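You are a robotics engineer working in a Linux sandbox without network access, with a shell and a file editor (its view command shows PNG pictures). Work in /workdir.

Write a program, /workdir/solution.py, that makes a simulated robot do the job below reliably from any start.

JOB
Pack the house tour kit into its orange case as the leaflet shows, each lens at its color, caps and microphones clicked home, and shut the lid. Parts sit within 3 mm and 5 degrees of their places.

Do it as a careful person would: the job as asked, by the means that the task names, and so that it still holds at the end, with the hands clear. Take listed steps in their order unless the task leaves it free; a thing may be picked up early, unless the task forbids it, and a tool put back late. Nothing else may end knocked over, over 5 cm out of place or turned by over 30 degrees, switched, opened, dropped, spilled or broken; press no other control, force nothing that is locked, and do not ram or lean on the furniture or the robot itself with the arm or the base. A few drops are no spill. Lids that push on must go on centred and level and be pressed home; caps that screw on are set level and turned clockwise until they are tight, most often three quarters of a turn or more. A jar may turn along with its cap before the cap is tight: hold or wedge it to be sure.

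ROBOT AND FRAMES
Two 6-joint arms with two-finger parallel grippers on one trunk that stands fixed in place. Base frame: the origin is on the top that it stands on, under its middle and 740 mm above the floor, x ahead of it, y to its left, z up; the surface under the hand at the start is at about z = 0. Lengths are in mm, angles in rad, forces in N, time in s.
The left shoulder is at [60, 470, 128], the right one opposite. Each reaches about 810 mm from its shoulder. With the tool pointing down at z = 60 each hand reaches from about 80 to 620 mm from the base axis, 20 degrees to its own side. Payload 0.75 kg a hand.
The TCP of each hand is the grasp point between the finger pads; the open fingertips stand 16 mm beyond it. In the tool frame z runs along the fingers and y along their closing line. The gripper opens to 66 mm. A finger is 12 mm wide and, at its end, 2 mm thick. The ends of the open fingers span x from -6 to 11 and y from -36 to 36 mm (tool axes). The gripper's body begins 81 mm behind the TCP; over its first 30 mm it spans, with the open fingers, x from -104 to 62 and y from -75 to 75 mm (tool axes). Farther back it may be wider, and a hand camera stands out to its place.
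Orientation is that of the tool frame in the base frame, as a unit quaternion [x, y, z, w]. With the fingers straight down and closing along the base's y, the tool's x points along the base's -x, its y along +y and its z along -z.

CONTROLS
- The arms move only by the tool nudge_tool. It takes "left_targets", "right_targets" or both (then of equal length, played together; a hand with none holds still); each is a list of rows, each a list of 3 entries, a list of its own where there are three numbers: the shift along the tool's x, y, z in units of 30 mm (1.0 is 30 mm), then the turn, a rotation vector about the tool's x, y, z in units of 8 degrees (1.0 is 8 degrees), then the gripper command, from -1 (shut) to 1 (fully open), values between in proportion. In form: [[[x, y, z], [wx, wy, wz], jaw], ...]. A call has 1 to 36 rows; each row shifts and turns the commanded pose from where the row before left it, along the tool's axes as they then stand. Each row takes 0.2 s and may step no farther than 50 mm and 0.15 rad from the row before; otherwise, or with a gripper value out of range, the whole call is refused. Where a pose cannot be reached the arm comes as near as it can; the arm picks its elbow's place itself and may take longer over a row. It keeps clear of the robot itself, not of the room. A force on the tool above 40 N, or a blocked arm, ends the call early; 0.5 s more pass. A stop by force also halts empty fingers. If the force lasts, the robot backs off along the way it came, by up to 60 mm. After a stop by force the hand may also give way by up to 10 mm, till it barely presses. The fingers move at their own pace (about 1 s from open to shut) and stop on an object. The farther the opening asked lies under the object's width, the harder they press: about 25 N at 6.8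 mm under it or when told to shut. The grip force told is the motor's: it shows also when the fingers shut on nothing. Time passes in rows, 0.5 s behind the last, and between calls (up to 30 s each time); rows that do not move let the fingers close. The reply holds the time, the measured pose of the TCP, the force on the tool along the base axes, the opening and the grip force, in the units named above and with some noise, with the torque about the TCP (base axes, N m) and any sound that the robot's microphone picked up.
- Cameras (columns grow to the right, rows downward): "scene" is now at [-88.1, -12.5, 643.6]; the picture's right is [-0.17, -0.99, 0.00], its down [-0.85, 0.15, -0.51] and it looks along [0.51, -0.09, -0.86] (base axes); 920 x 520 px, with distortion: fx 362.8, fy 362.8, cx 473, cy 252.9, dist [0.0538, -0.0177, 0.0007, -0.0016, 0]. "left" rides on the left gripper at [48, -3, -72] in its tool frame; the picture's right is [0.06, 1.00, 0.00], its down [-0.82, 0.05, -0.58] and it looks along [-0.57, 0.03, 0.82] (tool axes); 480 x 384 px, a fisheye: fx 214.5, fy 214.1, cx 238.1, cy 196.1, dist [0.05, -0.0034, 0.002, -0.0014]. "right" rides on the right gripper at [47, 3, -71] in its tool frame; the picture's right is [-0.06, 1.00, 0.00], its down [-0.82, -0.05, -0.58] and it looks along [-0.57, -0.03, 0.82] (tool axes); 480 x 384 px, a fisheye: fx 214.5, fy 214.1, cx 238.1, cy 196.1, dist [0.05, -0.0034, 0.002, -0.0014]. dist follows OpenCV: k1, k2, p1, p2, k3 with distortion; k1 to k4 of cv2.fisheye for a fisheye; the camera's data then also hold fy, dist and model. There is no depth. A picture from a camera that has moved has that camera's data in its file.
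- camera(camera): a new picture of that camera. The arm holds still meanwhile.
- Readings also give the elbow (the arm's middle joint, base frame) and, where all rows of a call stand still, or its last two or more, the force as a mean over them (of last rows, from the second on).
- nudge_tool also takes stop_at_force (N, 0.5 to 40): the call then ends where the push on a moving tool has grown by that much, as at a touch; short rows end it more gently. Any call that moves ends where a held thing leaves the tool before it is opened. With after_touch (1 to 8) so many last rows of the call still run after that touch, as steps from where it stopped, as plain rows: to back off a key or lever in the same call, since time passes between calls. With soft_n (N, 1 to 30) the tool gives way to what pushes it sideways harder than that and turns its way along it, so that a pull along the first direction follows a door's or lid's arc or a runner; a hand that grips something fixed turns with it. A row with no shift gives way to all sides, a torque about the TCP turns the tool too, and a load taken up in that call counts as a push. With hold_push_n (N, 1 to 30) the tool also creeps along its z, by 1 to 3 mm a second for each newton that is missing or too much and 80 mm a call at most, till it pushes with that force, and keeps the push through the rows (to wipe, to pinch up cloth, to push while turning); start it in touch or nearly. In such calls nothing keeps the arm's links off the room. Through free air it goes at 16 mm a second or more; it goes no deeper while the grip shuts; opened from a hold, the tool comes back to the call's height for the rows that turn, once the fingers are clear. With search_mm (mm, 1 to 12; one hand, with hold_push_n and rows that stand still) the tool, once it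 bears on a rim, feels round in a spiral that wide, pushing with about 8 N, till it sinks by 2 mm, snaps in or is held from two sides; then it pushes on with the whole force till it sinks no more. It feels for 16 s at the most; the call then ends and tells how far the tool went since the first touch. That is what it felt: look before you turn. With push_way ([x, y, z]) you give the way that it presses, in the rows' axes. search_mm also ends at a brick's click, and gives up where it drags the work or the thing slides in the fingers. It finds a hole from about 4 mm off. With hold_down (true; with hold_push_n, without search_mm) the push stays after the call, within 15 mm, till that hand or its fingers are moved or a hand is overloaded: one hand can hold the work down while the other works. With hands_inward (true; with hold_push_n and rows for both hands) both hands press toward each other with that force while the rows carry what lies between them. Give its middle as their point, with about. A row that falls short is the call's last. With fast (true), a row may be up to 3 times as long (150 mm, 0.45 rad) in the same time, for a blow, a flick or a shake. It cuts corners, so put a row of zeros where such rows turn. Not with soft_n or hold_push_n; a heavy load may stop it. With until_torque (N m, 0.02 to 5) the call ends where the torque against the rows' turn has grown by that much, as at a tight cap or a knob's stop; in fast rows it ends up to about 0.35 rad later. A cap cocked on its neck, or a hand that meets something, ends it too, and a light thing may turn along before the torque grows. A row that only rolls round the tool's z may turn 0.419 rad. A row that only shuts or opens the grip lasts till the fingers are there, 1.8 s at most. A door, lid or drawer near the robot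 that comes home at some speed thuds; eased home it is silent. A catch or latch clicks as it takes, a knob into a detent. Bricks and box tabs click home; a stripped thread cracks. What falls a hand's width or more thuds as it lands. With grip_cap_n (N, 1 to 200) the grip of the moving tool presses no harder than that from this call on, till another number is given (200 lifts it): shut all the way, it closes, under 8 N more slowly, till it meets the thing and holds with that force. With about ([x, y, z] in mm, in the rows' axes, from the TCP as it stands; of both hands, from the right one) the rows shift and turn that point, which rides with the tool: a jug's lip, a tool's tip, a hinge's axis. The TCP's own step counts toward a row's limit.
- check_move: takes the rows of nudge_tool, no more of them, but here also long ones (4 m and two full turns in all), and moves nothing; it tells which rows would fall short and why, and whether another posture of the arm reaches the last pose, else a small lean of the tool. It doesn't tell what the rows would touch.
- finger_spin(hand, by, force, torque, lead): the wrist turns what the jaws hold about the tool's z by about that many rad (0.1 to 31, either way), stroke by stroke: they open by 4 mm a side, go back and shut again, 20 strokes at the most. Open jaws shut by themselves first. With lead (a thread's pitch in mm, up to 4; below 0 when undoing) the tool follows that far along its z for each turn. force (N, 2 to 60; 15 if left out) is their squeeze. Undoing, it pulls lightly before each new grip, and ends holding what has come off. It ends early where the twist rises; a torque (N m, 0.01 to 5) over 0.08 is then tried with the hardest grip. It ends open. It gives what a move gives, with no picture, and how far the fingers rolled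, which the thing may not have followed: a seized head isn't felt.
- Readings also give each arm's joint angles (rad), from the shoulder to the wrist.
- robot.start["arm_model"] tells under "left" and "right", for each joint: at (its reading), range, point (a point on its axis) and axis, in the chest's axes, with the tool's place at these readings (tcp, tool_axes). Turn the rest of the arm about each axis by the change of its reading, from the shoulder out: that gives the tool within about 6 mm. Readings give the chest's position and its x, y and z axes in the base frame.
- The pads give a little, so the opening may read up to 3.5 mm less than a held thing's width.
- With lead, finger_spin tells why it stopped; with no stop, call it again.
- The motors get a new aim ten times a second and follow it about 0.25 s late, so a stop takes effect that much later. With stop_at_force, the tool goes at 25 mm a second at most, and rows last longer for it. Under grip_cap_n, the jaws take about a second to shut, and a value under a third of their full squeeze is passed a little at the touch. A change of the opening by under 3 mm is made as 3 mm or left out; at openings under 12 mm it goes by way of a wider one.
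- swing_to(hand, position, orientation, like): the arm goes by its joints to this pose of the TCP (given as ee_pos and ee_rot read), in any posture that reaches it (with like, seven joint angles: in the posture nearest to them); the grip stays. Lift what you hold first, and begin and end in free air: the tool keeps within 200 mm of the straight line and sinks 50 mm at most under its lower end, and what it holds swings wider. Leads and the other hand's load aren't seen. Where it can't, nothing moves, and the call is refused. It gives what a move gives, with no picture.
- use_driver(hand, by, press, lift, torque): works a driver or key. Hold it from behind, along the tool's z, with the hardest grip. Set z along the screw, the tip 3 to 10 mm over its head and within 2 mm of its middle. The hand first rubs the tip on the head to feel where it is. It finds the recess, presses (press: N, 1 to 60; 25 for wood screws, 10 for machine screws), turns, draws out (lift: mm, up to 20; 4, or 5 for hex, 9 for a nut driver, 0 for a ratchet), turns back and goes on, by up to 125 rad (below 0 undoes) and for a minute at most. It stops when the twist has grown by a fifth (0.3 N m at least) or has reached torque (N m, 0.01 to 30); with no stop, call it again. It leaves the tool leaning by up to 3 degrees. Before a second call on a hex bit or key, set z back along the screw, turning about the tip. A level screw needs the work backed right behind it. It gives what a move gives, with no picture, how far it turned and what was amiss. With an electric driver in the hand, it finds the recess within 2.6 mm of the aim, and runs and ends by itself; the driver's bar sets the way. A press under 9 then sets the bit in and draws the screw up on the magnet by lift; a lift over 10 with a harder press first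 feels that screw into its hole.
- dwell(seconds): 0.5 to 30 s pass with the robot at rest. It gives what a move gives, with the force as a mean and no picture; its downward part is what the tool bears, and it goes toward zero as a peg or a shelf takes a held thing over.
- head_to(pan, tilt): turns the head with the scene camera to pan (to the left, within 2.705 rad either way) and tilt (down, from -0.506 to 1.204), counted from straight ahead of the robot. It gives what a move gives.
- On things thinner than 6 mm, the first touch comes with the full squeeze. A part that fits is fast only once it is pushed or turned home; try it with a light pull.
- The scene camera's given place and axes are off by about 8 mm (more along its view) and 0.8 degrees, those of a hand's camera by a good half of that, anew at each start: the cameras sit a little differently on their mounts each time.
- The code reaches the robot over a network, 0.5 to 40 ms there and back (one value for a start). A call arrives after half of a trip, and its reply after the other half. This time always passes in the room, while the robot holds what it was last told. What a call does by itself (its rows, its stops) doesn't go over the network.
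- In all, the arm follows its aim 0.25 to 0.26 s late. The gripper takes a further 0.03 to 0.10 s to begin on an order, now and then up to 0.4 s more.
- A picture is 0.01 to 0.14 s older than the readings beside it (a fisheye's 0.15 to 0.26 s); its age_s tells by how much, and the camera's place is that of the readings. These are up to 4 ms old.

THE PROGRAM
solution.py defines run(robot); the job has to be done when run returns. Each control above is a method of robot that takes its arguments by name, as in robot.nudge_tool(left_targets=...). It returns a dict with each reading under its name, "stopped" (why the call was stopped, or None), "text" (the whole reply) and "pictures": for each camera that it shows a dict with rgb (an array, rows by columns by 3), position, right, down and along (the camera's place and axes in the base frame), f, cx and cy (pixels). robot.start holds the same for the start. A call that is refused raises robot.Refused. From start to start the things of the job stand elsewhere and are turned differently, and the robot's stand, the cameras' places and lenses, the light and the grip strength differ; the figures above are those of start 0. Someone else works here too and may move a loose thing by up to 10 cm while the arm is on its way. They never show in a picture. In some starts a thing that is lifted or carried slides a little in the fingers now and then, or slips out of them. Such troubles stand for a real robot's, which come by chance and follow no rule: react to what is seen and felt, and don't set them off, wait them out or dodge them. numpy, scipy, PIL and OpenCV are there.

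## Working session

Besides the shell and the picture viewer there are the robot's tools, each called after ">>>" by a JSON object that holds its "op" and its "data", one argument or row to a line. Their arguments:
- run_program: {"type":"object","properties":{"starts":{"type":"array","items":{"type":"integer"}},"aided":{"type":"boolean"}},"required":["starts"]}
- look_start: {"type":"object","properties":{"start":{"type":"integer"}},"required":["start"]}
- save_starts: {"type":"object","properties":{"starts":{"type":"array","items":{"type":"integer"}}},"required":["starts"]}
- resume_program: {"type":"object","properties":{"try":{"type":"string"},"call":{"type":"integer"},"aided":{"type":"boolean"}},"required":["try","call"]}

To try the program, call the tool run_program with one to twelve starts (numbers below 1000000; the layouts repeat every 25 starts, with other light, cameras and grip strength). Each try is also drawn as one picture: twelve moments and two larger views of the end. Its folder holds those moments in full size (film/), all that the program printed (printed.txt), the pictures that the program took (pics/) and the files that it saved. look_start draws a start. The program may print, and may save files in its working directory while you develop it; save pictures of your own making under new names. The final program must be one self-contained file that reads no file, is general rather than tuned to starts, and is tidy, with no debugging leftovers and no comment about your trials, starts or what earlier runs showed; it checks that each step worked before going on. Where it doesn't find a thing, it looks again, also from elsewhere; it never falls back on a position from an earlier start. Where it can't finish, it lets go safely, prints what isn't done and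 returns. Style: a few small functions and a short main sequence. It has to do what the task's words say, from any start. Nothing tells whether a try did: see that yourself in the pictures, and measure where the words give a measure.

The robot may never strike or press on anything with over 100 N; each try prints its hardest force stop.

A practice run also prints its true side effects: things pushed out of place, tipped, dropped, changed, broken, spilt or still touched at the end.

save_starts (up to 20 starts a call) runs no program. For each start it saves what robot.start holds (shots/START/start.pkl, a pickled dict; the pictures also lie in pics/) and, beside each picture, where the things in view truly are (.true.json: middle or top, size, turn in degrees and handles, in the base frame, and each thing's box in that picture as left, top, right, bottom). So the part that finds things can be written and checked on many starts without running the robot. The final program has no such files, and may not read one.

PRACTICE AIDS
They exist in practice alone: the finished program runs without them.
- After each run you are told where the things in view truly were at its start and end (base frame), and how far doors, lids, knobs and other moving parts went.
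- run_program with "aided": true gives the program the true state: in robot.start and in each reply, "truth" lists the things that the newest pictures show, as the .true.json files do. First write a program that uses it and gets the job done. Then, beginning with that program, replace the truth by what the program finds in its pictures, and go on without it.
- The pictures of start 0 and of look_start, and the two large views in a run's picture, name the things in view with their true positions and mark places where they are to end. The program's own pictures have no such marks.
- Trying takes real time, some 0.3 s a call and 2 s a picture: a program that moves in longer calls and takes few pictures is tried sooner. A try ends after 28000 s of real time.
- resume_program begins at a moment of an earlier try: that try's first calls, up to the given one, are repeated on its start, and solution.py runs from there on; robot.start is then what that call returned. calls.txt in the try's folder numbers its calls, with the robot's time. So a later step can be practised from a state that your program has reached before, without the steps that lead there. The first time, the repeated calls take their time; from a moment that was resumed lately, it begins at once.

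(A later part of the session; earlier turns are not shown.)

```bash
cd /workdir && cat src/50_arm* src/55_room* src/60_cal*
```

```text
# ---------------------------------------------------------------- the arms

JOINT_LOW = np.array([-0.85, -1.7, 0.12, -2.9, 0.35, -2.95])
JOINT_HIGH = np.array([1.31, 1.17, 3.02, 2.9, 2.12, 2.95])
PARKED = np.array([-0.1, -0.45, 1.75, 0.0, 1.8, 0.0])
FRICTION_LAG = np.array([3, 14, 5, 3, 2, 3]) * 1e-3
USUAL_SAG = np.array([0, -8, -14, 0, 2, 0]) * 1e-3
DOWN = turn(Y, 180 * DEG)               # fingers down, the hand's camera toward -x
OPEN = 66.0
FINGER_EDGES = np.array([[(8.6, 0.5, 16.6), (-1.2, -0.1, 15.1)],        # y counts from the pad
                         [(-1.2, -0.1, 15.1), (-25.3, 6.73, -50.0)],
                         [(8.6, 0.5, 16.6), (18.03, 22.06, -32.0)]])
FINGER_HULL = np.array([(8.6, 0.5, 16.6), (-1.2, -0.1, 15.1), (-40, 11, -90), (-30, 80, -80),
                        (22, 31, -52), (22, 70, -60)])


def arm_frames(sign, joints):
    """Frames at the shoulder, the elbow and the TCP; sign is 1 for the right arm, else -1."""
    waist, shoulder, elbow, roll, pitch, spin = np.moveaxis(joints, -1, 0)
    upper = shift(60, -470 * sign, 127.8) @ turn(Z, sign * waist) @ turn(Y, shoulder)
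    fore = upper @ shift(59.6, 0, 300) @ turn(Y, elbow)
    wrist = fore @ shift(z=300) @ turn(Z, sign * roll) @ turn(Y, pitch) @ turn(Z, sign * spin)
    return upper, fore, wrist @ shift(z=199.7)


def arm_joints(sign, tool):
    """The joint angles that put the TCP at a pose (or a stack of poses); NaN out of reach."""
    x, y, z = np.moveaxis(origin(tool) - 199.7 * tool[..., :3, Z] - (60, -470 * sign, 127.8), -1, 0)
    upper, kink, radius = np.hypot(59.6, 300), np.arctan2(59.6, 300), np.hypot(x, y)
    cosine = (radius ** 2 + z ** 2 - upper ** 2 - 300 ** 2) / (2 * upper * 300)
    bend = np.arccos(np.where(abs(cosine) <= 1, cosine, np.nan))
    shoulder = np.arctan2(radius, z) - np.arctan2(300 * np.sin(bend), upper + 300 * np.cos(bend)) - kink
    waist, elbow = np.arctan2(y, x), bend + kink
    hand = turn(Y, -shoulder - elbow) @ turn(Z, -waist) @ tool
    return np.stack([sign * waist, shoulder, elbow, sign * np.arctan2(hand[..., Y, Z], hand[..., X, Z]),
                     np.arccos(hand[..., Z, Z].clip(-1, 1)),
                     sign * np.arctan2(hand[..., Z, Y], -hand[..., Z, X])], -1)


def effort(joints, others):
    """Roughly how far (mm) the hand travels between postures."""
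    return length((others - joints) * (400, 400, 300, 250, 250, 200))


def finger_points(points, opening):
    """Points given for one finger, from its pad, on both fingers in the tool frame."""
    one = points + (0, opening / 2, 0)
    return np.stack([one, one * (1, -1, 1)])


class Arm:
    """One arm, moved by its joints. Its joint angles are the readings plus calibrated offsets."""

    def __init__(self, robot, side):
        self.robot, self.side, self.sign = robot, side, 1 if side == "right" else -1
        self.offsets = np.zeros(6)
        self.mount = (shift(47, 2.8 * self.sign, -71.3) @ turn(Z, 3.45 * DEG * self.sign)
                      @ turn(Y, -35 * DEG) @ turn(Z, 90 * DEG))
        self.read(robot.start)
        self.aim = self.readings.copy()                     # where the motors are told to go
        self.sag = USUAL_SAG.copy()                         # aim minus reading, apart from friction
        self.unloaded = self.force                          # the force that is read in free air
        self.jaw = OPEN
        self.heard = ""
        self.held = None                                    # the part in the hand
        self.held_width = OPEN                              # the opening when it was gripped
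        self.hold = self.grasp = None                       # its pose in the tool frame: seen, and as gripped

    def read(self, reply):
        """Take in a reply; the TCP's reading is the finer one and trims those of the joints."""
        angles, place = np.delete(reply[self.side + "_joint angles"], 2), reply[self.side + "_ee_pos"]
        trim = solve(lambda trim: (origin(arm_frames(self.sign, angles + trim)[2]) - place) / 0.1,
                     np.full(6, 7e-4), outlier=np.inf, rounds=1)
        self.readings = angles + trim
        self.opening = reply[self.side + "_grip_width"]
        self.force = reply[self.side + "_wrist_force"][Z]

    @property
    def joints(self):
        return self.readings + self.offsets

    @property
    def tool(self):
        return arm_frames(self.sign, self.joints)[2]

    def joints_for(self, tool):
        """Joint angles for a pose (or a stack of poses) of the TCP; NaN beyond the joints' range."""
        joints = arm_joints(self.sign, tool)
        within = ((joints - self.offsets > JOINT_LOW) & (joints - self.offsets < JOINT_HIGH)).all(-1)
        return np.where(within[..., None], joints, np.nan)

    def rows_to(self, aim, pace):
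        """Rows for nudge_tool that take the aim straight through joint space, pace mm at a time."""
        for count in itertools.count(1):
            tools = arm_frames(self.sign, np.linspace(self.aim, aim, count + 1))[2]
            steps = untwist(inverse(tools[:-1]) @ tools[1:])
            if length(steps[:, :3]).max() <= pace and length(steps[:, 3:]).max() < 0.145:
                break
        self.aim = aim
        jaw = 2 * self.jaw / OPEN - 1
        return [[(step[:3] / 30).tolist(), (step[3:] / (8 * DEG)).tolist(), jaw] for step in steps]

    def send(self, rows):
        for first in range(0, len(rows), 36):
            reply = self.robot.nudge_tool(**{self.side + "_targets": rows[first:first + 36]})
            self.read(reply)
            self.heard += reply["text"]
            if reply["stopped"]:
                self.aim = self.readings.copy()
                raise Setback(f"the {self.side} arm was stopped: {reply['stopped']}")

    def follow(self, path, pace=45.0, rest=2):
        """Go through the joint angles of the path, aiming ahead by what friction and weight hold back."""
        last, aims = self.readings, [self.aim]
        for goal in np.asarray(path) - self.offsets:
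            lead = self.sag + np.sign(goal - last) * (abs(goal - last) > 0.003) * FRICTION_LAG
            aims += [last + lead] * bool((abs(last + lead - aims[-1]) > 0.008).any()) + [goal + lead]
            last = goal
        way = effort(aims[-2], aims[-1])
        easing = [aims[-1] + (aims[-2] - aims[-1]) * left / way for left in (10, 4, 1.4) if left < 0.8 * way]
        aims = aims[1:-1] + easing + aims[-1:] * (1 + rest)
        self.heard = ""
        self.send([row for aim in aims for row in self.rows_to(aim, pace)])
        self.sag += 0.5 * (last - self.readings).clip(-0.015, 0.015)
        self.unloaded = self.force

    def reset_aim(self):
        """Tell the motors outright to go to the aim, so that it is known exactly again."""
        tool = arm_frames(self.sign, self.aim)[2]
        self.read(self.robot.swing_to(hand=self.side, position=origin(tool).tolist(),
                                      orientation=Rotation.from_matrix(tool[:3, :3]).as_quat().tolist(),
                                      like=np.insert(self.aim, 2, 0).tolist()))

    def slide(self, goal):
        """Take the TCP straight to a pose near by."""
        six = untwist(inverse(self.tool) @ goal)
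        count = 1 + int(length(six[:3]) / 20 + length(six[3:]) / 0.1)
        path = arm_joints(self.sign, self.tool @ twist(np.linspace(six / count, six, count)))
        if np.isnan(path).any() or abs(np.diff(np.vstack([self.joints, path]), axis=0)).max() > 1:
            raise Setback(f"the {self.side} arm cannot go straight on")
        self.follow(path, 20.0, rest=1)

    def rise(self, height):
        """Lift the hand straight up; where it cannot reach, the shoulder does the rest."""
        count, path = 1 + int(height / 15), [self.joints]
        for joints in self.joints_for(shift(z=np.linspace(height / count, height, count)) @ self.tool):
            reached = abs(joints - path[-1]).max() < 0.5
            path.append(joints if reached else path[-1] - (0, height / count / 500, 0, 0, 0, 0))
        self.follow(path[1:], 20.0, rest=1)

    def home_in(self, goal, point, within):
        """Come down on a pose in short strokes, until a point of the tool frame is within mm of its place."""
        stroke = arm_joints(self.sign, np.array([shift(z=15) @ goal, goal]))
        if np.isnan(stroke).any():
            raise Setback(f"the {self.side} arm cannot reach")
        for _ in range(7):
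            self.follow(stroke, 12.0, rest=0)
            miss = (apply(self.tool, point[None]) - apply(goal, point[None]))[0]
            say('   home', miss)  #DBG
            if length(miss[:2]) < within and abs(miss[Z]) < 3:
                break
            within *= 1.1

    def sink(self, height, force, step=2.5):
        """Lower the TCP step by step to a height; tells whether it came to bear with the force, or snapped."""
        start, lead, ordered = self.tool, self.aim - self.joints, 0.0
        while self.tool[Z, 3] > height + 0.8:
            ordered += np.clip(self.tool[Z, 3] - height, 1.2, step)
            joints = arm_joints(self.sign, shift(z=-ordered) @ start)
            if np.isnan(joints).any():
                raise Setback(f"the {self.side} arm cannot reach")
            self.send(self.rows_to(joints + lead, 10))
            say('   sink', round(ordered, 1), origin(self.tool) - origin(start), round(self.force - self.unloaded, 1), extra(self.robot.last['text']))  #DBG
            held_back = ordered - start[Z, 3] + self.tool[Z, 3]
            if self.force - self.unloaded > force or held_back > 8 + force or self.snapped:
                return True
        return False

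    @property
    def snapped(self):
        return "snap" in self.heard or "click" in self.heard

    def grip(self, opening):
        """Move the fingers; gives the opening at which they come to rest."""
        self.jaw = float(np.clip(opening, 0, OPEN))
        for _ in range(4):
            before = self.opening
            self.send(self.rows_to(self.aim, 1))
            if abs(self.opening - self.jaw) < 1.5 or abs(self.opening - before) < 0.4:
                break
        return self.opening

    def look(self):
        """A picture of the hand's camera, blind where the fingers are."""
        shot = self.robot.camera(camera=self.side)["pictures"][self.side]
        picture = Picture(shot, self.tool @ self.mount)
        picture.fingers = np.zeros_like(picture.blind)
        for hull in finger_points(FINGER_HULL, self.opening):
            lines = np.linspace(hull[:, None], hull[None], 12).reshape(-1, 3)
            pixels = picture.project(apply(self.tool, lines)).astype(np.int32)
            cv2.fillConvexPoly(picture.fingers, cv2.convexHull(pixels), 1)
        picture.fingers[340:] = 1
        picture.blind |= cv2.dilate(picture.fingers, np.ones((7, 7), np.uint8))
        return picture
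# ---------------------------------------------------------------- keeping clear

def finger_balls():
    balls = []
    for back in (1, 4, 8, 13, 19, 26, 35, 46, 60, 75):
        radius = 1.2 + 0.2 * back
        for x in np.linspace(-2.2 - 0.37 * back + radius, 9.6 + 0.2 * back - radius, 3 if back < 15 else 2):
            balls.append((x, 1.2 + 0.27 * back, 16.5 - back, radius))
    return np.array(balls)


# Balls (x, y, z, radius) round the robot's links, each in its link's frame.
FINGER = finger_balls()
UPPER_ARM, FOREARM = grid([0], [0], (190, 245, 300), [50]), grid([0], [0], np.arange(0, 251, 50), [45])
HAND = np.vstack([balls_in((-33, -79, -113), (33, 79, -79), 17), balls_in((-108, -23, -127), (-20, 23, -79), 23),
                  [(47, 0, -82, 22), (0, 0, -130, 48), (0, 0, -165, 48), (0, 0, -200, 48)]])
LEAST_GAPS = np.r_[np.full(len(UPPER_ARM) + len(FOREARM), 12),
                   (0.08 * length(np.vstack([HAND, FINGER, FINGER])[:, :3] - PINCH)).clip(1, 8)]


def held_balls(arm):
    """Balls along the edges of the part in an arm's hand, in the tool frame."""
    points = np.vstack([solid.edges[::5, :3] for solid in arm.held.shape.solids])
    return np.c_[apply(arm.hold, points), np.ones(len(points))]


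class Obstacles:
    """The solids of some bodies, and the table, as rounded boxes."""

    def __init__(self, bodies):
        solids = [(body.pose @ solid.middle, solid) for body in bodies for solid in body.shape.solids]
        self.frames = inverse(np.array([middle for middle, _ in solids]))
        self.radii = np.array([solid.radius for _, solid in solids])
        self.halves = np.array([solid.half for _, solid in solids]) - np.outer(self.radii, (1, 1, 0))

    def distances(self, points, chosen=slice(None)):
        beyond = np.maximum(abs(apply(self.frames[chosen], points)) - self.halves[chosen, None], 0)
        sideways = np.maximum(np.hypot(beyond[..., X], beyond[..., Y]) - self.radii[chosen, None], 0)
        return np.hypot(sideways, beyond[..., Z])

    def gaps(self, frames, balls):
        """How far each ball stays clear (up to 50 mm) with its frame at each of the poses."""
        middle = balls[:, :3].mean(0, keepdims=True)
        extent = (length(balls[:, :3] - middle) + balls[:, 3]).max()
        centres = apply(frames, balls[:, :3])
        nearest = centres[..., Z].copy()
        for solid, near in enumerate(self.distances(apply(frames, middle)[:, 0]) < extent + 50):
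            if near.any():
                distances = self.distances(centres[near].reshape(-1, 3), [solid])
                nearest[near] = np.minimum(nearest[near], distances.reshape(-1, len(balls)))
        return np.minimum(nearest - balls[:, 3], 50)

    def arm_gaps(self, arm, joints, opening, laden=False):
        """How far each ball of an arm, and of its load if laden, stays clear in each of the postures."""
        upper, fore, tool = arm_frames(arm.sign, joints)
        groups = [(upper, UPPER_ARM), (fore, FOREARM), (tool, HAND), (tool @ shift(y=opening / 2), FINGER),
                  (tool @ shift(y=-opening / 2), FINGER * (1, -1, 1, 1))] + ([(tool, held_balls(arm))] if laden else [])
        return np.hstack([self.gaps(*group) for group in groups])

    def room(self, arm, tools, opening):
        """For each pose of the tool, how many times over the arm keeps its least gaps; 0 out of reach."""
        joints = arm.joints_for(tools)
        reached = ~np.isnan(joints).any(1)
        room = np.zeros(len(tools))
        if reached.any():
            gaps = self.arm_gaps(arm, joints[reached], np.broadcast_to(opening, len(tools))[reached])
            room[reached] = (gaps / LEAST_GAPS).min(1).clip(0, 3)
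        return room


MAST = Body("mast", Shape(Prism(circle(92), 0, 47, None), Prism(circle(66), 47, 92, None),
                          Prism(circle(40), 0, 500, None, frame=shift(z=60) @ turn(Y, -17 * DEG))), np.eye(4))
ARM_FOOT = Shape(Prism(circle(206), 0, 18, None), Prism(circle(140), 0, 150, None),
                 Prism(rectangle(130, 100, -130), 0, 70, None))
FIXED = [MAST, *(Body("arm's foot", ARM_FOOT, shift(60, y)) for y in (-470, 470))]
PARKED_ARM = Shape(Prism(rectangle(520, 170, 100), 230, 560, None))


def waypoints(arm, joints):
    """Postures above this one, and drawn back from it, that a way round things may lead through."""
    tool = arm_frames(arm.sign, joints)[2]
    lifted = arm.joints_for(shift(z=np.array([20, 45, 80, 130, 190])) @ tool)
    drawn_back = [np.r_[joints[0], posture, joints[5]] for posture in
                  ((0.2, 1.45, 0, 1.4), (0.0, 1.3, 0, 1.75), (-0.2, 1.9, 0, 1.4), PARKED[1:5])]
    halfway = [(joints + posture) / 2 for posture in drawn_back]
    return [joints, *lifted[~np.isnan(lifted).any(1)], *halfway, *drawn_back]


def find_way(arm, goal, obstacles, margin):
    """Joint angles that lead to the goal margin clear of the obstacles, less near the two ends."""
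    start, laden = arm.joints, arm.held is not None
    at_ends = obstacles.arm_gaps(arm, np.array([start, goal]), arm.opening, laden)
    checked = {}

    def is_clear(one, other):
        key = one.tobytes() + other.tobytes()
        if key not in checked:
            postures = np.linspace(one, other, 2 + int(effort(one, other) / 14))
            tips = origin(arm_frames(arm.sign, np.vstack([postures, start, goal]))[2])
            away = length(tips[:-2, None] - tips[-2:])[..., None]
            needed = (0.7 * at_ends - 1 + 0.12 * away).min(1).clip(None, margin)
            checked[key] = (obstacles.arm_gaps(arm, postures, arm.opening, laden) >= needed).all()
        return checked[key]

    def step_out(joints):
        steps = shift(*grid((-35, 0, 35), (-35, 0, 35), (35, 0)).T) @ arm_frames(arm.sign, joints)[2]
        postures = np.vstack([arm.joints_for(steps), joints + 0.15 * (PARKED - joints) * (0, 1, 1, 1, 1, 0)])
        postures = postures[~np.isnan(postures).any(1)]
        crowding = np.exp(-obstacles.arm_gaps(arm, postures, arm.opening, laden) / 12).sum(1)
        return next((posture for posture in postures[crowding.argsort()] if is_clear(joints, posture)), joints)

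    outward, inward = [start], [goal]
    for _ in range(6):
        first, last = outward[-1], inward[0]
        pairs = itertools.product(waypoints(arm, first), waypoints(arm, last))
        for one, other in sorted(pairs, key=lambda p: effort(first, p[0]) + effort(*p) + effort(p[1], last)):
            if is_clear(first, one) and is_clear(other, last) and is_clear(one, other):
                way = [*outward, one, other, *inward]
                return [posture for posture, after in zip(way[1:], way[2:]) if (posture != after).any()] + [goal]
        outward, inward = [*outward, step_out(first)], [step_out(last), *inward]
    raise Setback(f"no free way for the {arm.side} arm")


def leaning_hands(leans):
    """Orientations of the tool: every spin about its own axis, at these leans to every side."""
    lean, side, spin = grid(np.array(leans) * DEG, np.arange(0, 360, 30) * DEG, np.arange(0, 360, 30) * DEG).T
    distinct = (lean > 0) | (side == 0)
    return (turn(Z, side) @ turn(Y, lean) @ turn(Z, spin) @ DOWN)[distinct]


def lean_of(tool):
    return np.arccos(-tool[..., Z, Z].clip(-1, 1))
# ---------------------------------------------------------------- calibration

ANY_WAY = (20, 20, 15, 0.08, 0.08, 0.08)


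def finger_outline(opening):
    edges = np.vstack([edge_samples(*ends, np.zeros(3), np.zeros(3), spacing=1.5) for ends in FINGER_EDGES])
    points = finger_points(edges[:, :3], opening).reshape(-1, 3)
    return points, np.vstack([edges[:, 3:6], edges[:, 3:6] * (1, -1, 1)])


class FingerView:
    """A hand camera's picture as evidence of where the camera sits on the hand."""

    def __init__(self, picture, opening):
        self.picture = picture
        self.points, self.along = finger_outline(opening)

    def seen_from(self, mount):
        """The fingers' edge points and directions, placed as the picture would see them."""
        placed = self.picture.pose @ inverse(mount)
        return apply(placed, self.points), rotate(placed, self.along)

    def match(self, mount, reach):
        self.found, self.normal, self.strength = self.picture.nearest_edges(*self.seen_from(mount), reach)
        return self

    def gaps(self, mount):
        pixels = self.picture.project(self.seen_from(mount)[0])
        return dot(pixels - self.found, self.normal) * np.minimum(self.strength / 8, 1)


def fit_mount(views, mount):
    """The camera's pose on the hand that puts the fingers where the views show them."""
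    shifts = grid(np.arange(-10, 11), np.arange(-10, 11), np.arange(-18, 19, 2))
    mounts = mount @ shift(*shifts.T)
    contrast = sum(view.picture.contrast(*(each[:, ::5] for each in view.seen_from(mounts)), masked=False)
                   for view in views)
    six = np.r_[shifts[contrast.argmax()], 0, 0, 0]
    for reach in (4, 3, 2, 2):
        for view in views:
            view.match(mount @ twist(six), reach)
        six = solve(lambda six: np.concatenate([view.gaps(mount @ twist(six)) for view in views]),
                    (5, 5, 8, 0.006, 0.006, 0.006), six, 0.5)
    return mount @ twist(six)


def see_foam(picture, case_pose, blockers):
    """The case's pose according to a picture of its foam, and how well the picture bears it out."""
    pivot, steps = case_pose @ shift(z=FOAM), np.arange(-30, 31, 4)
    twists = grid(steps, steps, (-20, -10, 0, 10, 20), [0], [0], np.arange(-7.5, 8, 2.5) * DEG)
    guess = search_edges(picture, FOAM_TOP, case_pose, pivot, twists, blockers)
    return fit_edges(picture, FOAM_TOP, case_pose, pivot, ANY_WAY, blockers, guess, (6, 5, 4, 3, 3, 2, 2))


def adjust(arms, case, sightings):
    """Fit the joints' offsets, the cameras' mounts and the case's pose to the sightings.

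    A sighting is an arm, its readings, the case's pose in the camera's frame and a FingerView.
    """
    def unpack(values):
        mounts = [arm.mount @ twist(six) for arm, six in zip(arms, values[12:24].reshape(2, 6))]
        return values[:12].reshape(2, 6), mounts, case.pose @ shift(*values[24:26]) @ turn(Z, values[26])

    def misfit(values):
        offsets, mounts, case_pose = unpack(values)
        gaps = []
        for arm, readings, seen, fingers in sightings:
            i = arms.index(arm)
            camera = arm_frames(arm.sign, readings + offsets[i])[2] @ mounts[i]
            gaps += [untwist(inverse(case_pose) @ camera @ seen) / (0.4, 0.4, 0.6, 0.003, 0.003, 0.002),
                     fingers.gaps(mounts[i]) / 1.5]
        return np.concatenate(gaps)

    spread = np.r_[[0.015, 0.015, 0.015, 0.05, 0.05, 0.05] * 2, [1, 1, 1, 0.006, 0.006, 0.006] * 2, 20, 20, 0.05]
    values = np.r_[arms[0].offsets, arms[1].offsets, np.zeros(15)]
    for outlier in (np.inf, 3.0):
        values = solve(misfit, spread, values, outlier, 3)
    worst = abs(misfit(values)).max()
    offsets, mounts, case.pose = unpack(values)
    for arm, own_offsets, mount in zip(arms, offsets, mounts):
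        arm.offsets, arm.mount = own_offsets, mount
    return worst
```

```bash
cd /workdir && cat src/70_bench* src/75_plan*
```

```text
# ---------------------------------------------------------------- the bench: what is where

TABLE = grid(np.arange(-60, 631, 30), np.arange(-540, 541, 30), [12])
WALL_BEHIND_LEAFLET = 200.0


class Bench:
    """The robot, and all that is known of the things round it."""

    def __init__(self, robot):
        self.robot = robot
        self.arms = [Arm(robot, "left"), Arm(robot, "right")]
        self.case, self.leaflet, self.wall = Body("case", CASE), Body("leaflet", LEAFLET), Body("wall", WALL)
        self.lid_angle = LID_OPEN
        self.loose, self.filled = [], []        # the parts on the table, and the places that hold theirs
        self.scene_camera = None                # its pose, once that is corrected
        self.doubt = np.ones(len(TABLE))        # how likely a part was overlooked at each spot

    @property
    def lid(self):
        return Body("lid", LID, lid_pose(self.case.pose, self.lid_angle))

    @property
    def packed(self):
        return [Body(place.kind.name, place.kind.shape, self.case.pose @ seat_of(place)) for place in self.filled]

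    def bodies(self, without=()):
        things = [*FIXED, self.case, self.lid, self.leaflet, self.wall, *self.packed, *self.loose]
        return [thing for thing in things if thing not in without]

    def obstacles(self, arm, without=()):
        other = Body("other arm", PARKED_ARM, shift(60, 470 * arm.sign))
        return Obstacles([*self.bodies(without), other])

    def park(self, arm):
        if effort(arm.joints, PARKED) > 90:
            arm.follow(find_way(arm, PARKED, self.obstacles(arm), 35))

    def travel(self, arm, goal, margin=25):
        """Take a hand to a posture, with the other arm out of the way."""
        if np.isnan(goal).any():
            raise Setback(f"the {arm.side} arm cannot reach")
        self.park(self.arms[arm is self.arms[0]])
        arm.follow(find_way(arm, goal, self.obstacles(arm), margin))

    def overview(self):
        """A picture of the whole table, with both arms out of the way."""
        for arm in self.arms:
            self.park(arm)
        return Picture(self.robot.camera(camera="scene")["pictures"]["scene"], self.scene_camera)

    def viewpoints(self, arm, point, distances, leans, margin, cost):
        """Costs and postures, cheapest first, in which the hand's camera has a free view of a point."""
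        tools = shift(*point) @ leaning_hands(leans)[:, None] @ shift(-25, 0, -np.array(distances, float))
        tools = tools.reshape(-1, 4, 4)
        joints = arm.joints_for(tools)
        costs = cost(tools, joints)
        obstacles = self.obstacles(arm)
        screens = [*FIXED, self.lid, self.leaflet] + [self.case] * int(point[Z] < FOAM - 5)
        for i in np.argsort(costs)[:np.isfinite(costs).sum()]:
            eye = origin(tools[i] @ arm.mount)
            if (not any(body.hides(np.array([point]), eye, 9)[0] for body in screens)
                    and obstacles.arm_gaps(arm, joints[[i]], OPEN).min() >= margin):
                yield costs[i], joints[i]

    def take_stock(self, picture, sought=None):
        """Bring the loose parts up to date with a picture; gives which spots of the table it shows."""
        colours = Colours(picture, self.bodies(self.loose))
        around = grid((-3, 0, 3), (-3, 0, 3), [0])[None]
        self.loose = [part for part in self.loose if colours.bare(part.centre + around)[0].mean() < 0.7]
        for part in self.loose:
            if not part.checked and length(part.centre - picture.eye) < 320:
                quality, pose = colours.refine(part.shape, part.pose, 20, 1.5, 0)
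                part.pose = pose if quality > 0.8 else part.pose
        found = find_parts(Colours(picture, self.bodies(), 5).within_table(), sought)
        say('stock', len(self.loose), [(p.name, round(float(p.quality), 2), true_err(p)) for p in found])  #DBG
        self.loose += [part for part in found if not any(part.overlaps(other, picture.eye) for other in self.loose)]
        return colours.sample(TABLE[None])[1][0] > 0.5


# ---------------------------------------------------------------- getting to know the bench

def see_leaflet(bench, picture):
    bench.leaflet.pose = find_leaflet(picture, [*FIXED, bench.case, bench.lid])
    bench.wall.pose = shift(bench.leaflet.pose[X, 3] + WALL_BEHIND_LEAFLET) @ turn(Z, -90 * DEG)
    say('leaflet', origin(bench.leaflet.pose))  #DBG


def see_fixtures(bench):
    """Park the arms, and find the case, the leaflet and the wall; gives the picture that shows them."""
    for arm in bench.arms:
        arm.follow([arm.joints - (0, 0.35, 0, 0, 0, 0), PARKED], rest=0)
        arm.reset_aim()
    for pan, tilt in ((0.0, 1.05), (0.15, 0.95), (-0.15, 0.95)):
        bench.robot.head_to(pan=pan, tilt=tilt)
        picture = bench.overview()
        quality, bench.case.pose = find_case(picture)
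        say('case', quality, origin(bench.case.pose))  #DBG
        if quality > 0.5:
            see_leaflet(bench, picture)
            return picture
    raise Setback("the open case is nowhere to be seen")


def foam_view(bench, arm, visited, sure):
    """A posture with a view of the foam, unlike those visited; a cautious one unless the arm is sure."""
    def cost(tools, joints):
        if not visited:
            return lean_of(tools) * 300 + effort(arm.joints, joints) / 5
        novelty = np.min([length((joints - old) * (6, 4, 4, 2, 2, 1)) for old in visited], 0)
        return effort(arm.joints, joints) / 400 - novelty

    for x in np.roll((0, -50, 50), -len(visited)):
        spot = origin(bench.case.pose @ shift(x, -10, FOAM))
        for _, joints in bench.viewpoints(arm, spot, (90, 140, 190) if sure else (170, 210), (0, 15, 30, 45),
                                          30 if sure else 45, cost):
            return joints
    raise Setback(f"the {arm.side} hand has no view of the case")


def calibrate(bench):
    """Look at the foam from several sides with each hand, and calibrate the arms by it."""
    sightings = []
    for arm in bench.arms:
        visited, good = [], 0
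        while good < 6 and len(visited) < 10:
            visited.append(foam_view(bench, arm, visited, good > 1))
            bench.travel(arm, visited[-1], 30 if good > 1 else 45)
            picture = arm.look()
            if not good:
                arm.mount = fit_mount([FingerView(picture, arm.opening)], arm.mount)
                picture = arm.look()
            pose, share = see_foam(picture, bench.case.pose, [bench.lid])
            if share > 0.7:
                good += 1
                sightings.append((arm, arm.readings, inverse(picture.pose) @ pose,
                                  FingerView(picture, arm.opening).match(arm.mount, 3)))
                worst = adjust(bench.arms, bench.case, sightings)
                say(arm.side, round(share, 2), round(worst, 1), np.round(arm.offsets / DEG, 2))  #DBG
                if worst > 15:
                    raise Setback("the views of the case disagree")
        if good < 4:
            raise Setback(f"the {arm.side} hand's camera does not show the case")


def get_ready(bench):
    """Find everything on the table, and calibrate the arms and the scene camera."""
    picture = see_fixtures(bench)
    seen = bench.case.pose
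    calibrate(bench)
    seen, _ = fit_edges(picture, FOAM_TOP, bench.case.pose, picture.pose, (8, 8, 10, 0.014, 0.014, 0.014),
                        [bench.lid], seen, (3, 2, 2))
    bench.scene_camera = picture.pose = bench.case.pose @ inverse(seen) @ picture.pose
    see_leaflet(bench, picture)
    bench.doubt = 1 - 0.9 * bench.take_stock(picture)


def survey(bench, sought):
    """Look over the whole table again, for things that have moved."""
    picture = bench.overview()
    quality, pose = find_case(picture)
    if quality > 0.5 and corner_shift(CASE, pose, bench.case.pose) > 12:
        bench.case.pose = pose
    bench.doubt = np.maximum(bench.doubt, 0.3 - 0.2 * bench.take_stock(picture, sought))


def look_at(bench, spot, facing):
    """A picture of a spot of the table from close by, onto faces with this normal; None if there is no view."""
    choices = []
    for arm in bench.arms:
        def cost(tools, joints):
            aslant = np.maximum(0.45 - abs(unit(origin(tools @ arm.mount) - spot) @ facing), 0)
            return (effort(arm.joints, joints) / 4 + 150 * lean_of(tools) + 2 * length(origin(tools) - spot)
                    + 1500 * aslant + 20 * np.maximum(85 - tools[:, Z, 3], 0))

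        views = bench.viewpoints(arm, spot, (85, 125, 180, 250), (0, 20, 40, 60), 22, cost)
        choices += [(*view, arm) for view in itertools.islice(views, 1)]
    if choices:
        _, joints, arm = min(choices, key=lambda choice: choice[0])
        bench.travel(arm, joints)
        return arm.look()


def inspect(bench, sighting, sought):
    """Look at a part that was sighted: at what it really is, where it lies and which way it faces."""
    spot, facing = sighting.centre, np.eye(3)[Z] if sighting.kind.round else sighting.pose[:3, Y]
    picture = look_at(bench, spot, facing)
    sighting.checked = True
    if picture:
        bench.loose.remove(sighting)
        bench.take_stock(picture, sought)
        for part in bench.loose:
            if length(part.centre - spot) < 35:
                part.quality, part.pose = find_facing(Colours(picture, bench.bodies([part])), part)
                part.checked = part.kind.round or abs(part.pose[:3, Y] @ facing) > 0.7
                say('inspected', part.name, round(part.quality, 2), true_err(part))  #DBG


def search(bench, sought):
    """Look at the spot, or the sighting, where a part of a kind is most likely to have been overlooked."""
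    doubt = bench.doubt * (Obstacles(bench.bodies()).distances(TABLE).min(0) > 10)
    doubt = (length(TABLE[:, None] - TABLE) < 70) @ doubt * (doubt > 0)
    unchecked = [part for part in bench.loose if not part.checked]
    if unchecked and doubt.max() < 2.5:
        return inspect(bench, min(unchecked, key=lambda part: part.quality), sought)
    spot = TABLE[doubt.argmax()]
    bench.doubt[length(TABLE - spot) < 35] = 0
    picture = look_at(bench, spot, np.eye(3)[Z])
    say('search', spot, doubt.max(), bool(picture))  #DBG
    if picture:
        bench.doubt[bench.take_stock(picture, sought) & (length(TABLE - spot) < 150)] = 0


def find(bench, kind):
    """A loose part of a kind, seen from close by; looks again, and from elsewhere, until one is found."""
    surveyed = False
    for _ in range(50):
        sightings = [part for part in bench.loose if part.kind is kind]
        if sightings:
            part = max(sightings, key=lambda part: (part.checked, part.quality))
            if part.checked:
                return part
            inspect(bench, part, kind)
        elif surveyed:
            search(bench, kind)
        else:
            survey(bench, kind)
            surveyed = True
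    raise Missing(f"no {kind.name} is to be found")
# ---------------------------------------------------------------- choosing grips

HOVER = 40.0                            # height above a grip from which the hand looks and comes down
SPREAD = 12.0                           # how much wider than a part the fingers open
# The grip is the tool's pose in the part's frame. The target is the part's pose on the table or,
# if the move packs it, in its seat.
Move = collections.namedtuple("Move", "arm part width grip target packs")


def tool_costs(bench, arm, tools, openings, heights, without=()):
    """What it costs to have the tool at each pose, and at the heights above it; inf where it cannot be."""
    obstacles, room = bench.obstacles(arm, without), np.full(len(tools), 3.0)
    for height in heights:
        free = room > 0.25
        room[free] = np.minimum(room[free], obstacles.room(arm, shift(z=height) @ tools[free],
                                                           np.broadcast_to(openings, len(tools))[free]))
    joints = arm.joints_for(tools) - arm.offsets
    cramped = np.maximum(1 - np.minimum(joints - JOINT_LOW, JOINT_HIGH - joints) / 0.2, 0).sum(1)
    costs = lean_of(tools) ** 2 * 3 + 3 / room.clip(0.25) + 8 * (1 - room).clip(0) + 2 * cramped + abs(joints[:, 5]) / 10
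    return np.where(room > 0.25, costs, np.inf)


def grip_costs(bench, part, poses, heights):
    """For the part at each pose: what each arm's each grip costs, and with which spin.

    Both results are arrays of poses by arms by grips.
    """
    kind = part.kind
    tools = poses[:, None, None] @ kind.spins[:, None] @ kind.grips
    fitting = (abs(tools[..., Z, Y]) < 0.2) & (lean_of(tools) < 62 * DEG) & (kind.awkwardness < 5)
    openings = np.broadcast_to(np.minimum(kind.widths + SPREAD, OPEN), fitting.shape)
    costs = np.full((2,) + fitting.shape, np.inf)
    for arm, cost in zip(bench.arms, costs):
        cost[fitting] = tool_costs(bench, arm, tools[fitting], openings[fitting], heights, [part])
    return costs.min(2).swapaxes(0, 1), costs.argmin(2).swapaxes(0, 1)


def free_spots(bench, part):
    """Free spots on the table where a part can be put down: one for each arm, and one for both."""
    spots = grid(np.arange(90, 470, 20), np.arange(-460, 461, 20), [10])
    obstacles = Obstacles(bench.bodies([part]))
    gaps = np.minimum(obstacles.distances(spots).min(0), obstacles.distances(spots + (0, 0, 130)).min(0) - 50)
    unseen = (length(spots[:, None] - TABLE[bench.doubt > 0.5]) < 50).any(1)
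    crowding = np.maximum(part.kind.size.max() / 2 + 60 - gaps, 0) * 6 + 300 * unseen
    left, right = (length(spots - (60, y, 10)) for y in (470, -470))
    askew = np.maximum(0.45 * (470 - abs(spots[:, Y])) + 60 - spots[:, X], 0) * 3
    wishes = abs(left - 340) + abs(spots[:, Y] - 300), abs(right - 340) + abs(spots[:, Y] + 300), np.maximum(left, right)
    return np.array([spots[(crowding + askew + wish).argmin(), :2] for wish in wishes])


def table_stops(bench, part):
    """Poses in which a part can be put down, and how unsteady it would be in each."""
    kind, yaws = part.kind, turn(Z, np.arange(0, 360, 45) * DEG)
    stops = (shift(*free_spots(bench, part).T)[:, None, None] @ yaws[:, None] @ kind.rests).reshape(-1, 4, 4)
    rolls = kind.round & (abs(stops[:, Z, Z]) < 0.9)
    return stops, (apply(stops, kind.middle[None])[:, 0, Z] / kind.size.min()) ** 2 / 2 + 6 * rolls


def next_move(bench, part, place):
    """The first move of the cheapest way to pack a part, by way of the table where that is needed."""
    kind = part.kind
    poses = np.array([part.pose, bench.case.pose @ seat_of(place, 4)])
    here, here_spins = grip_costs(bench, part, poses[:1], (0, HOVER))
    onward, spins = grip_costs(bench, part, poses[1:], (0, place.depth, place.depth + 26))
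    onward *= 2
    total = here + onward + kind.awkwardness
    if total.min() > 14:
        stops, unsteadiness = table_stops(bench, part)
        at_stops, stop_spins = grip_costs(bench, part, stops, (0, HOVER))
        at_stops += 2 + unsteadiness[:, None, None]
        cheapest = onward[0]
        for _ in range(3):
            from_stops = at_stops + (at_stops + cheapest + kind.awkwardness).min((1, 2), keepdims=True)
            cheapest = np.minimum(cheapest, from_stops.min(0))
        total = here + np.vstack([onward, from_stops]) + kind.awkwardness
        poses, spins = np.vstack([poses, stops]), np.vstack([spins, stop_spins])
    if np.isinf(total.min()):
        raise Setback(f"no grip brings the {part.name} to its place")
    target, arm, grip = np.unravel_index(total.argmin(), total.shape)
    spin = kind.spins[here_spins[0, arm, grip]]
    pose = (poses[1 + target] if target else seat_of(place)) @ kind.spins[spins[target, arm, grip]] @ inverse(spin)
    return Move(bench.arms[arm], part, kind.widths[grip], spin @ kind.grips[grip], pose, target == 0)
```

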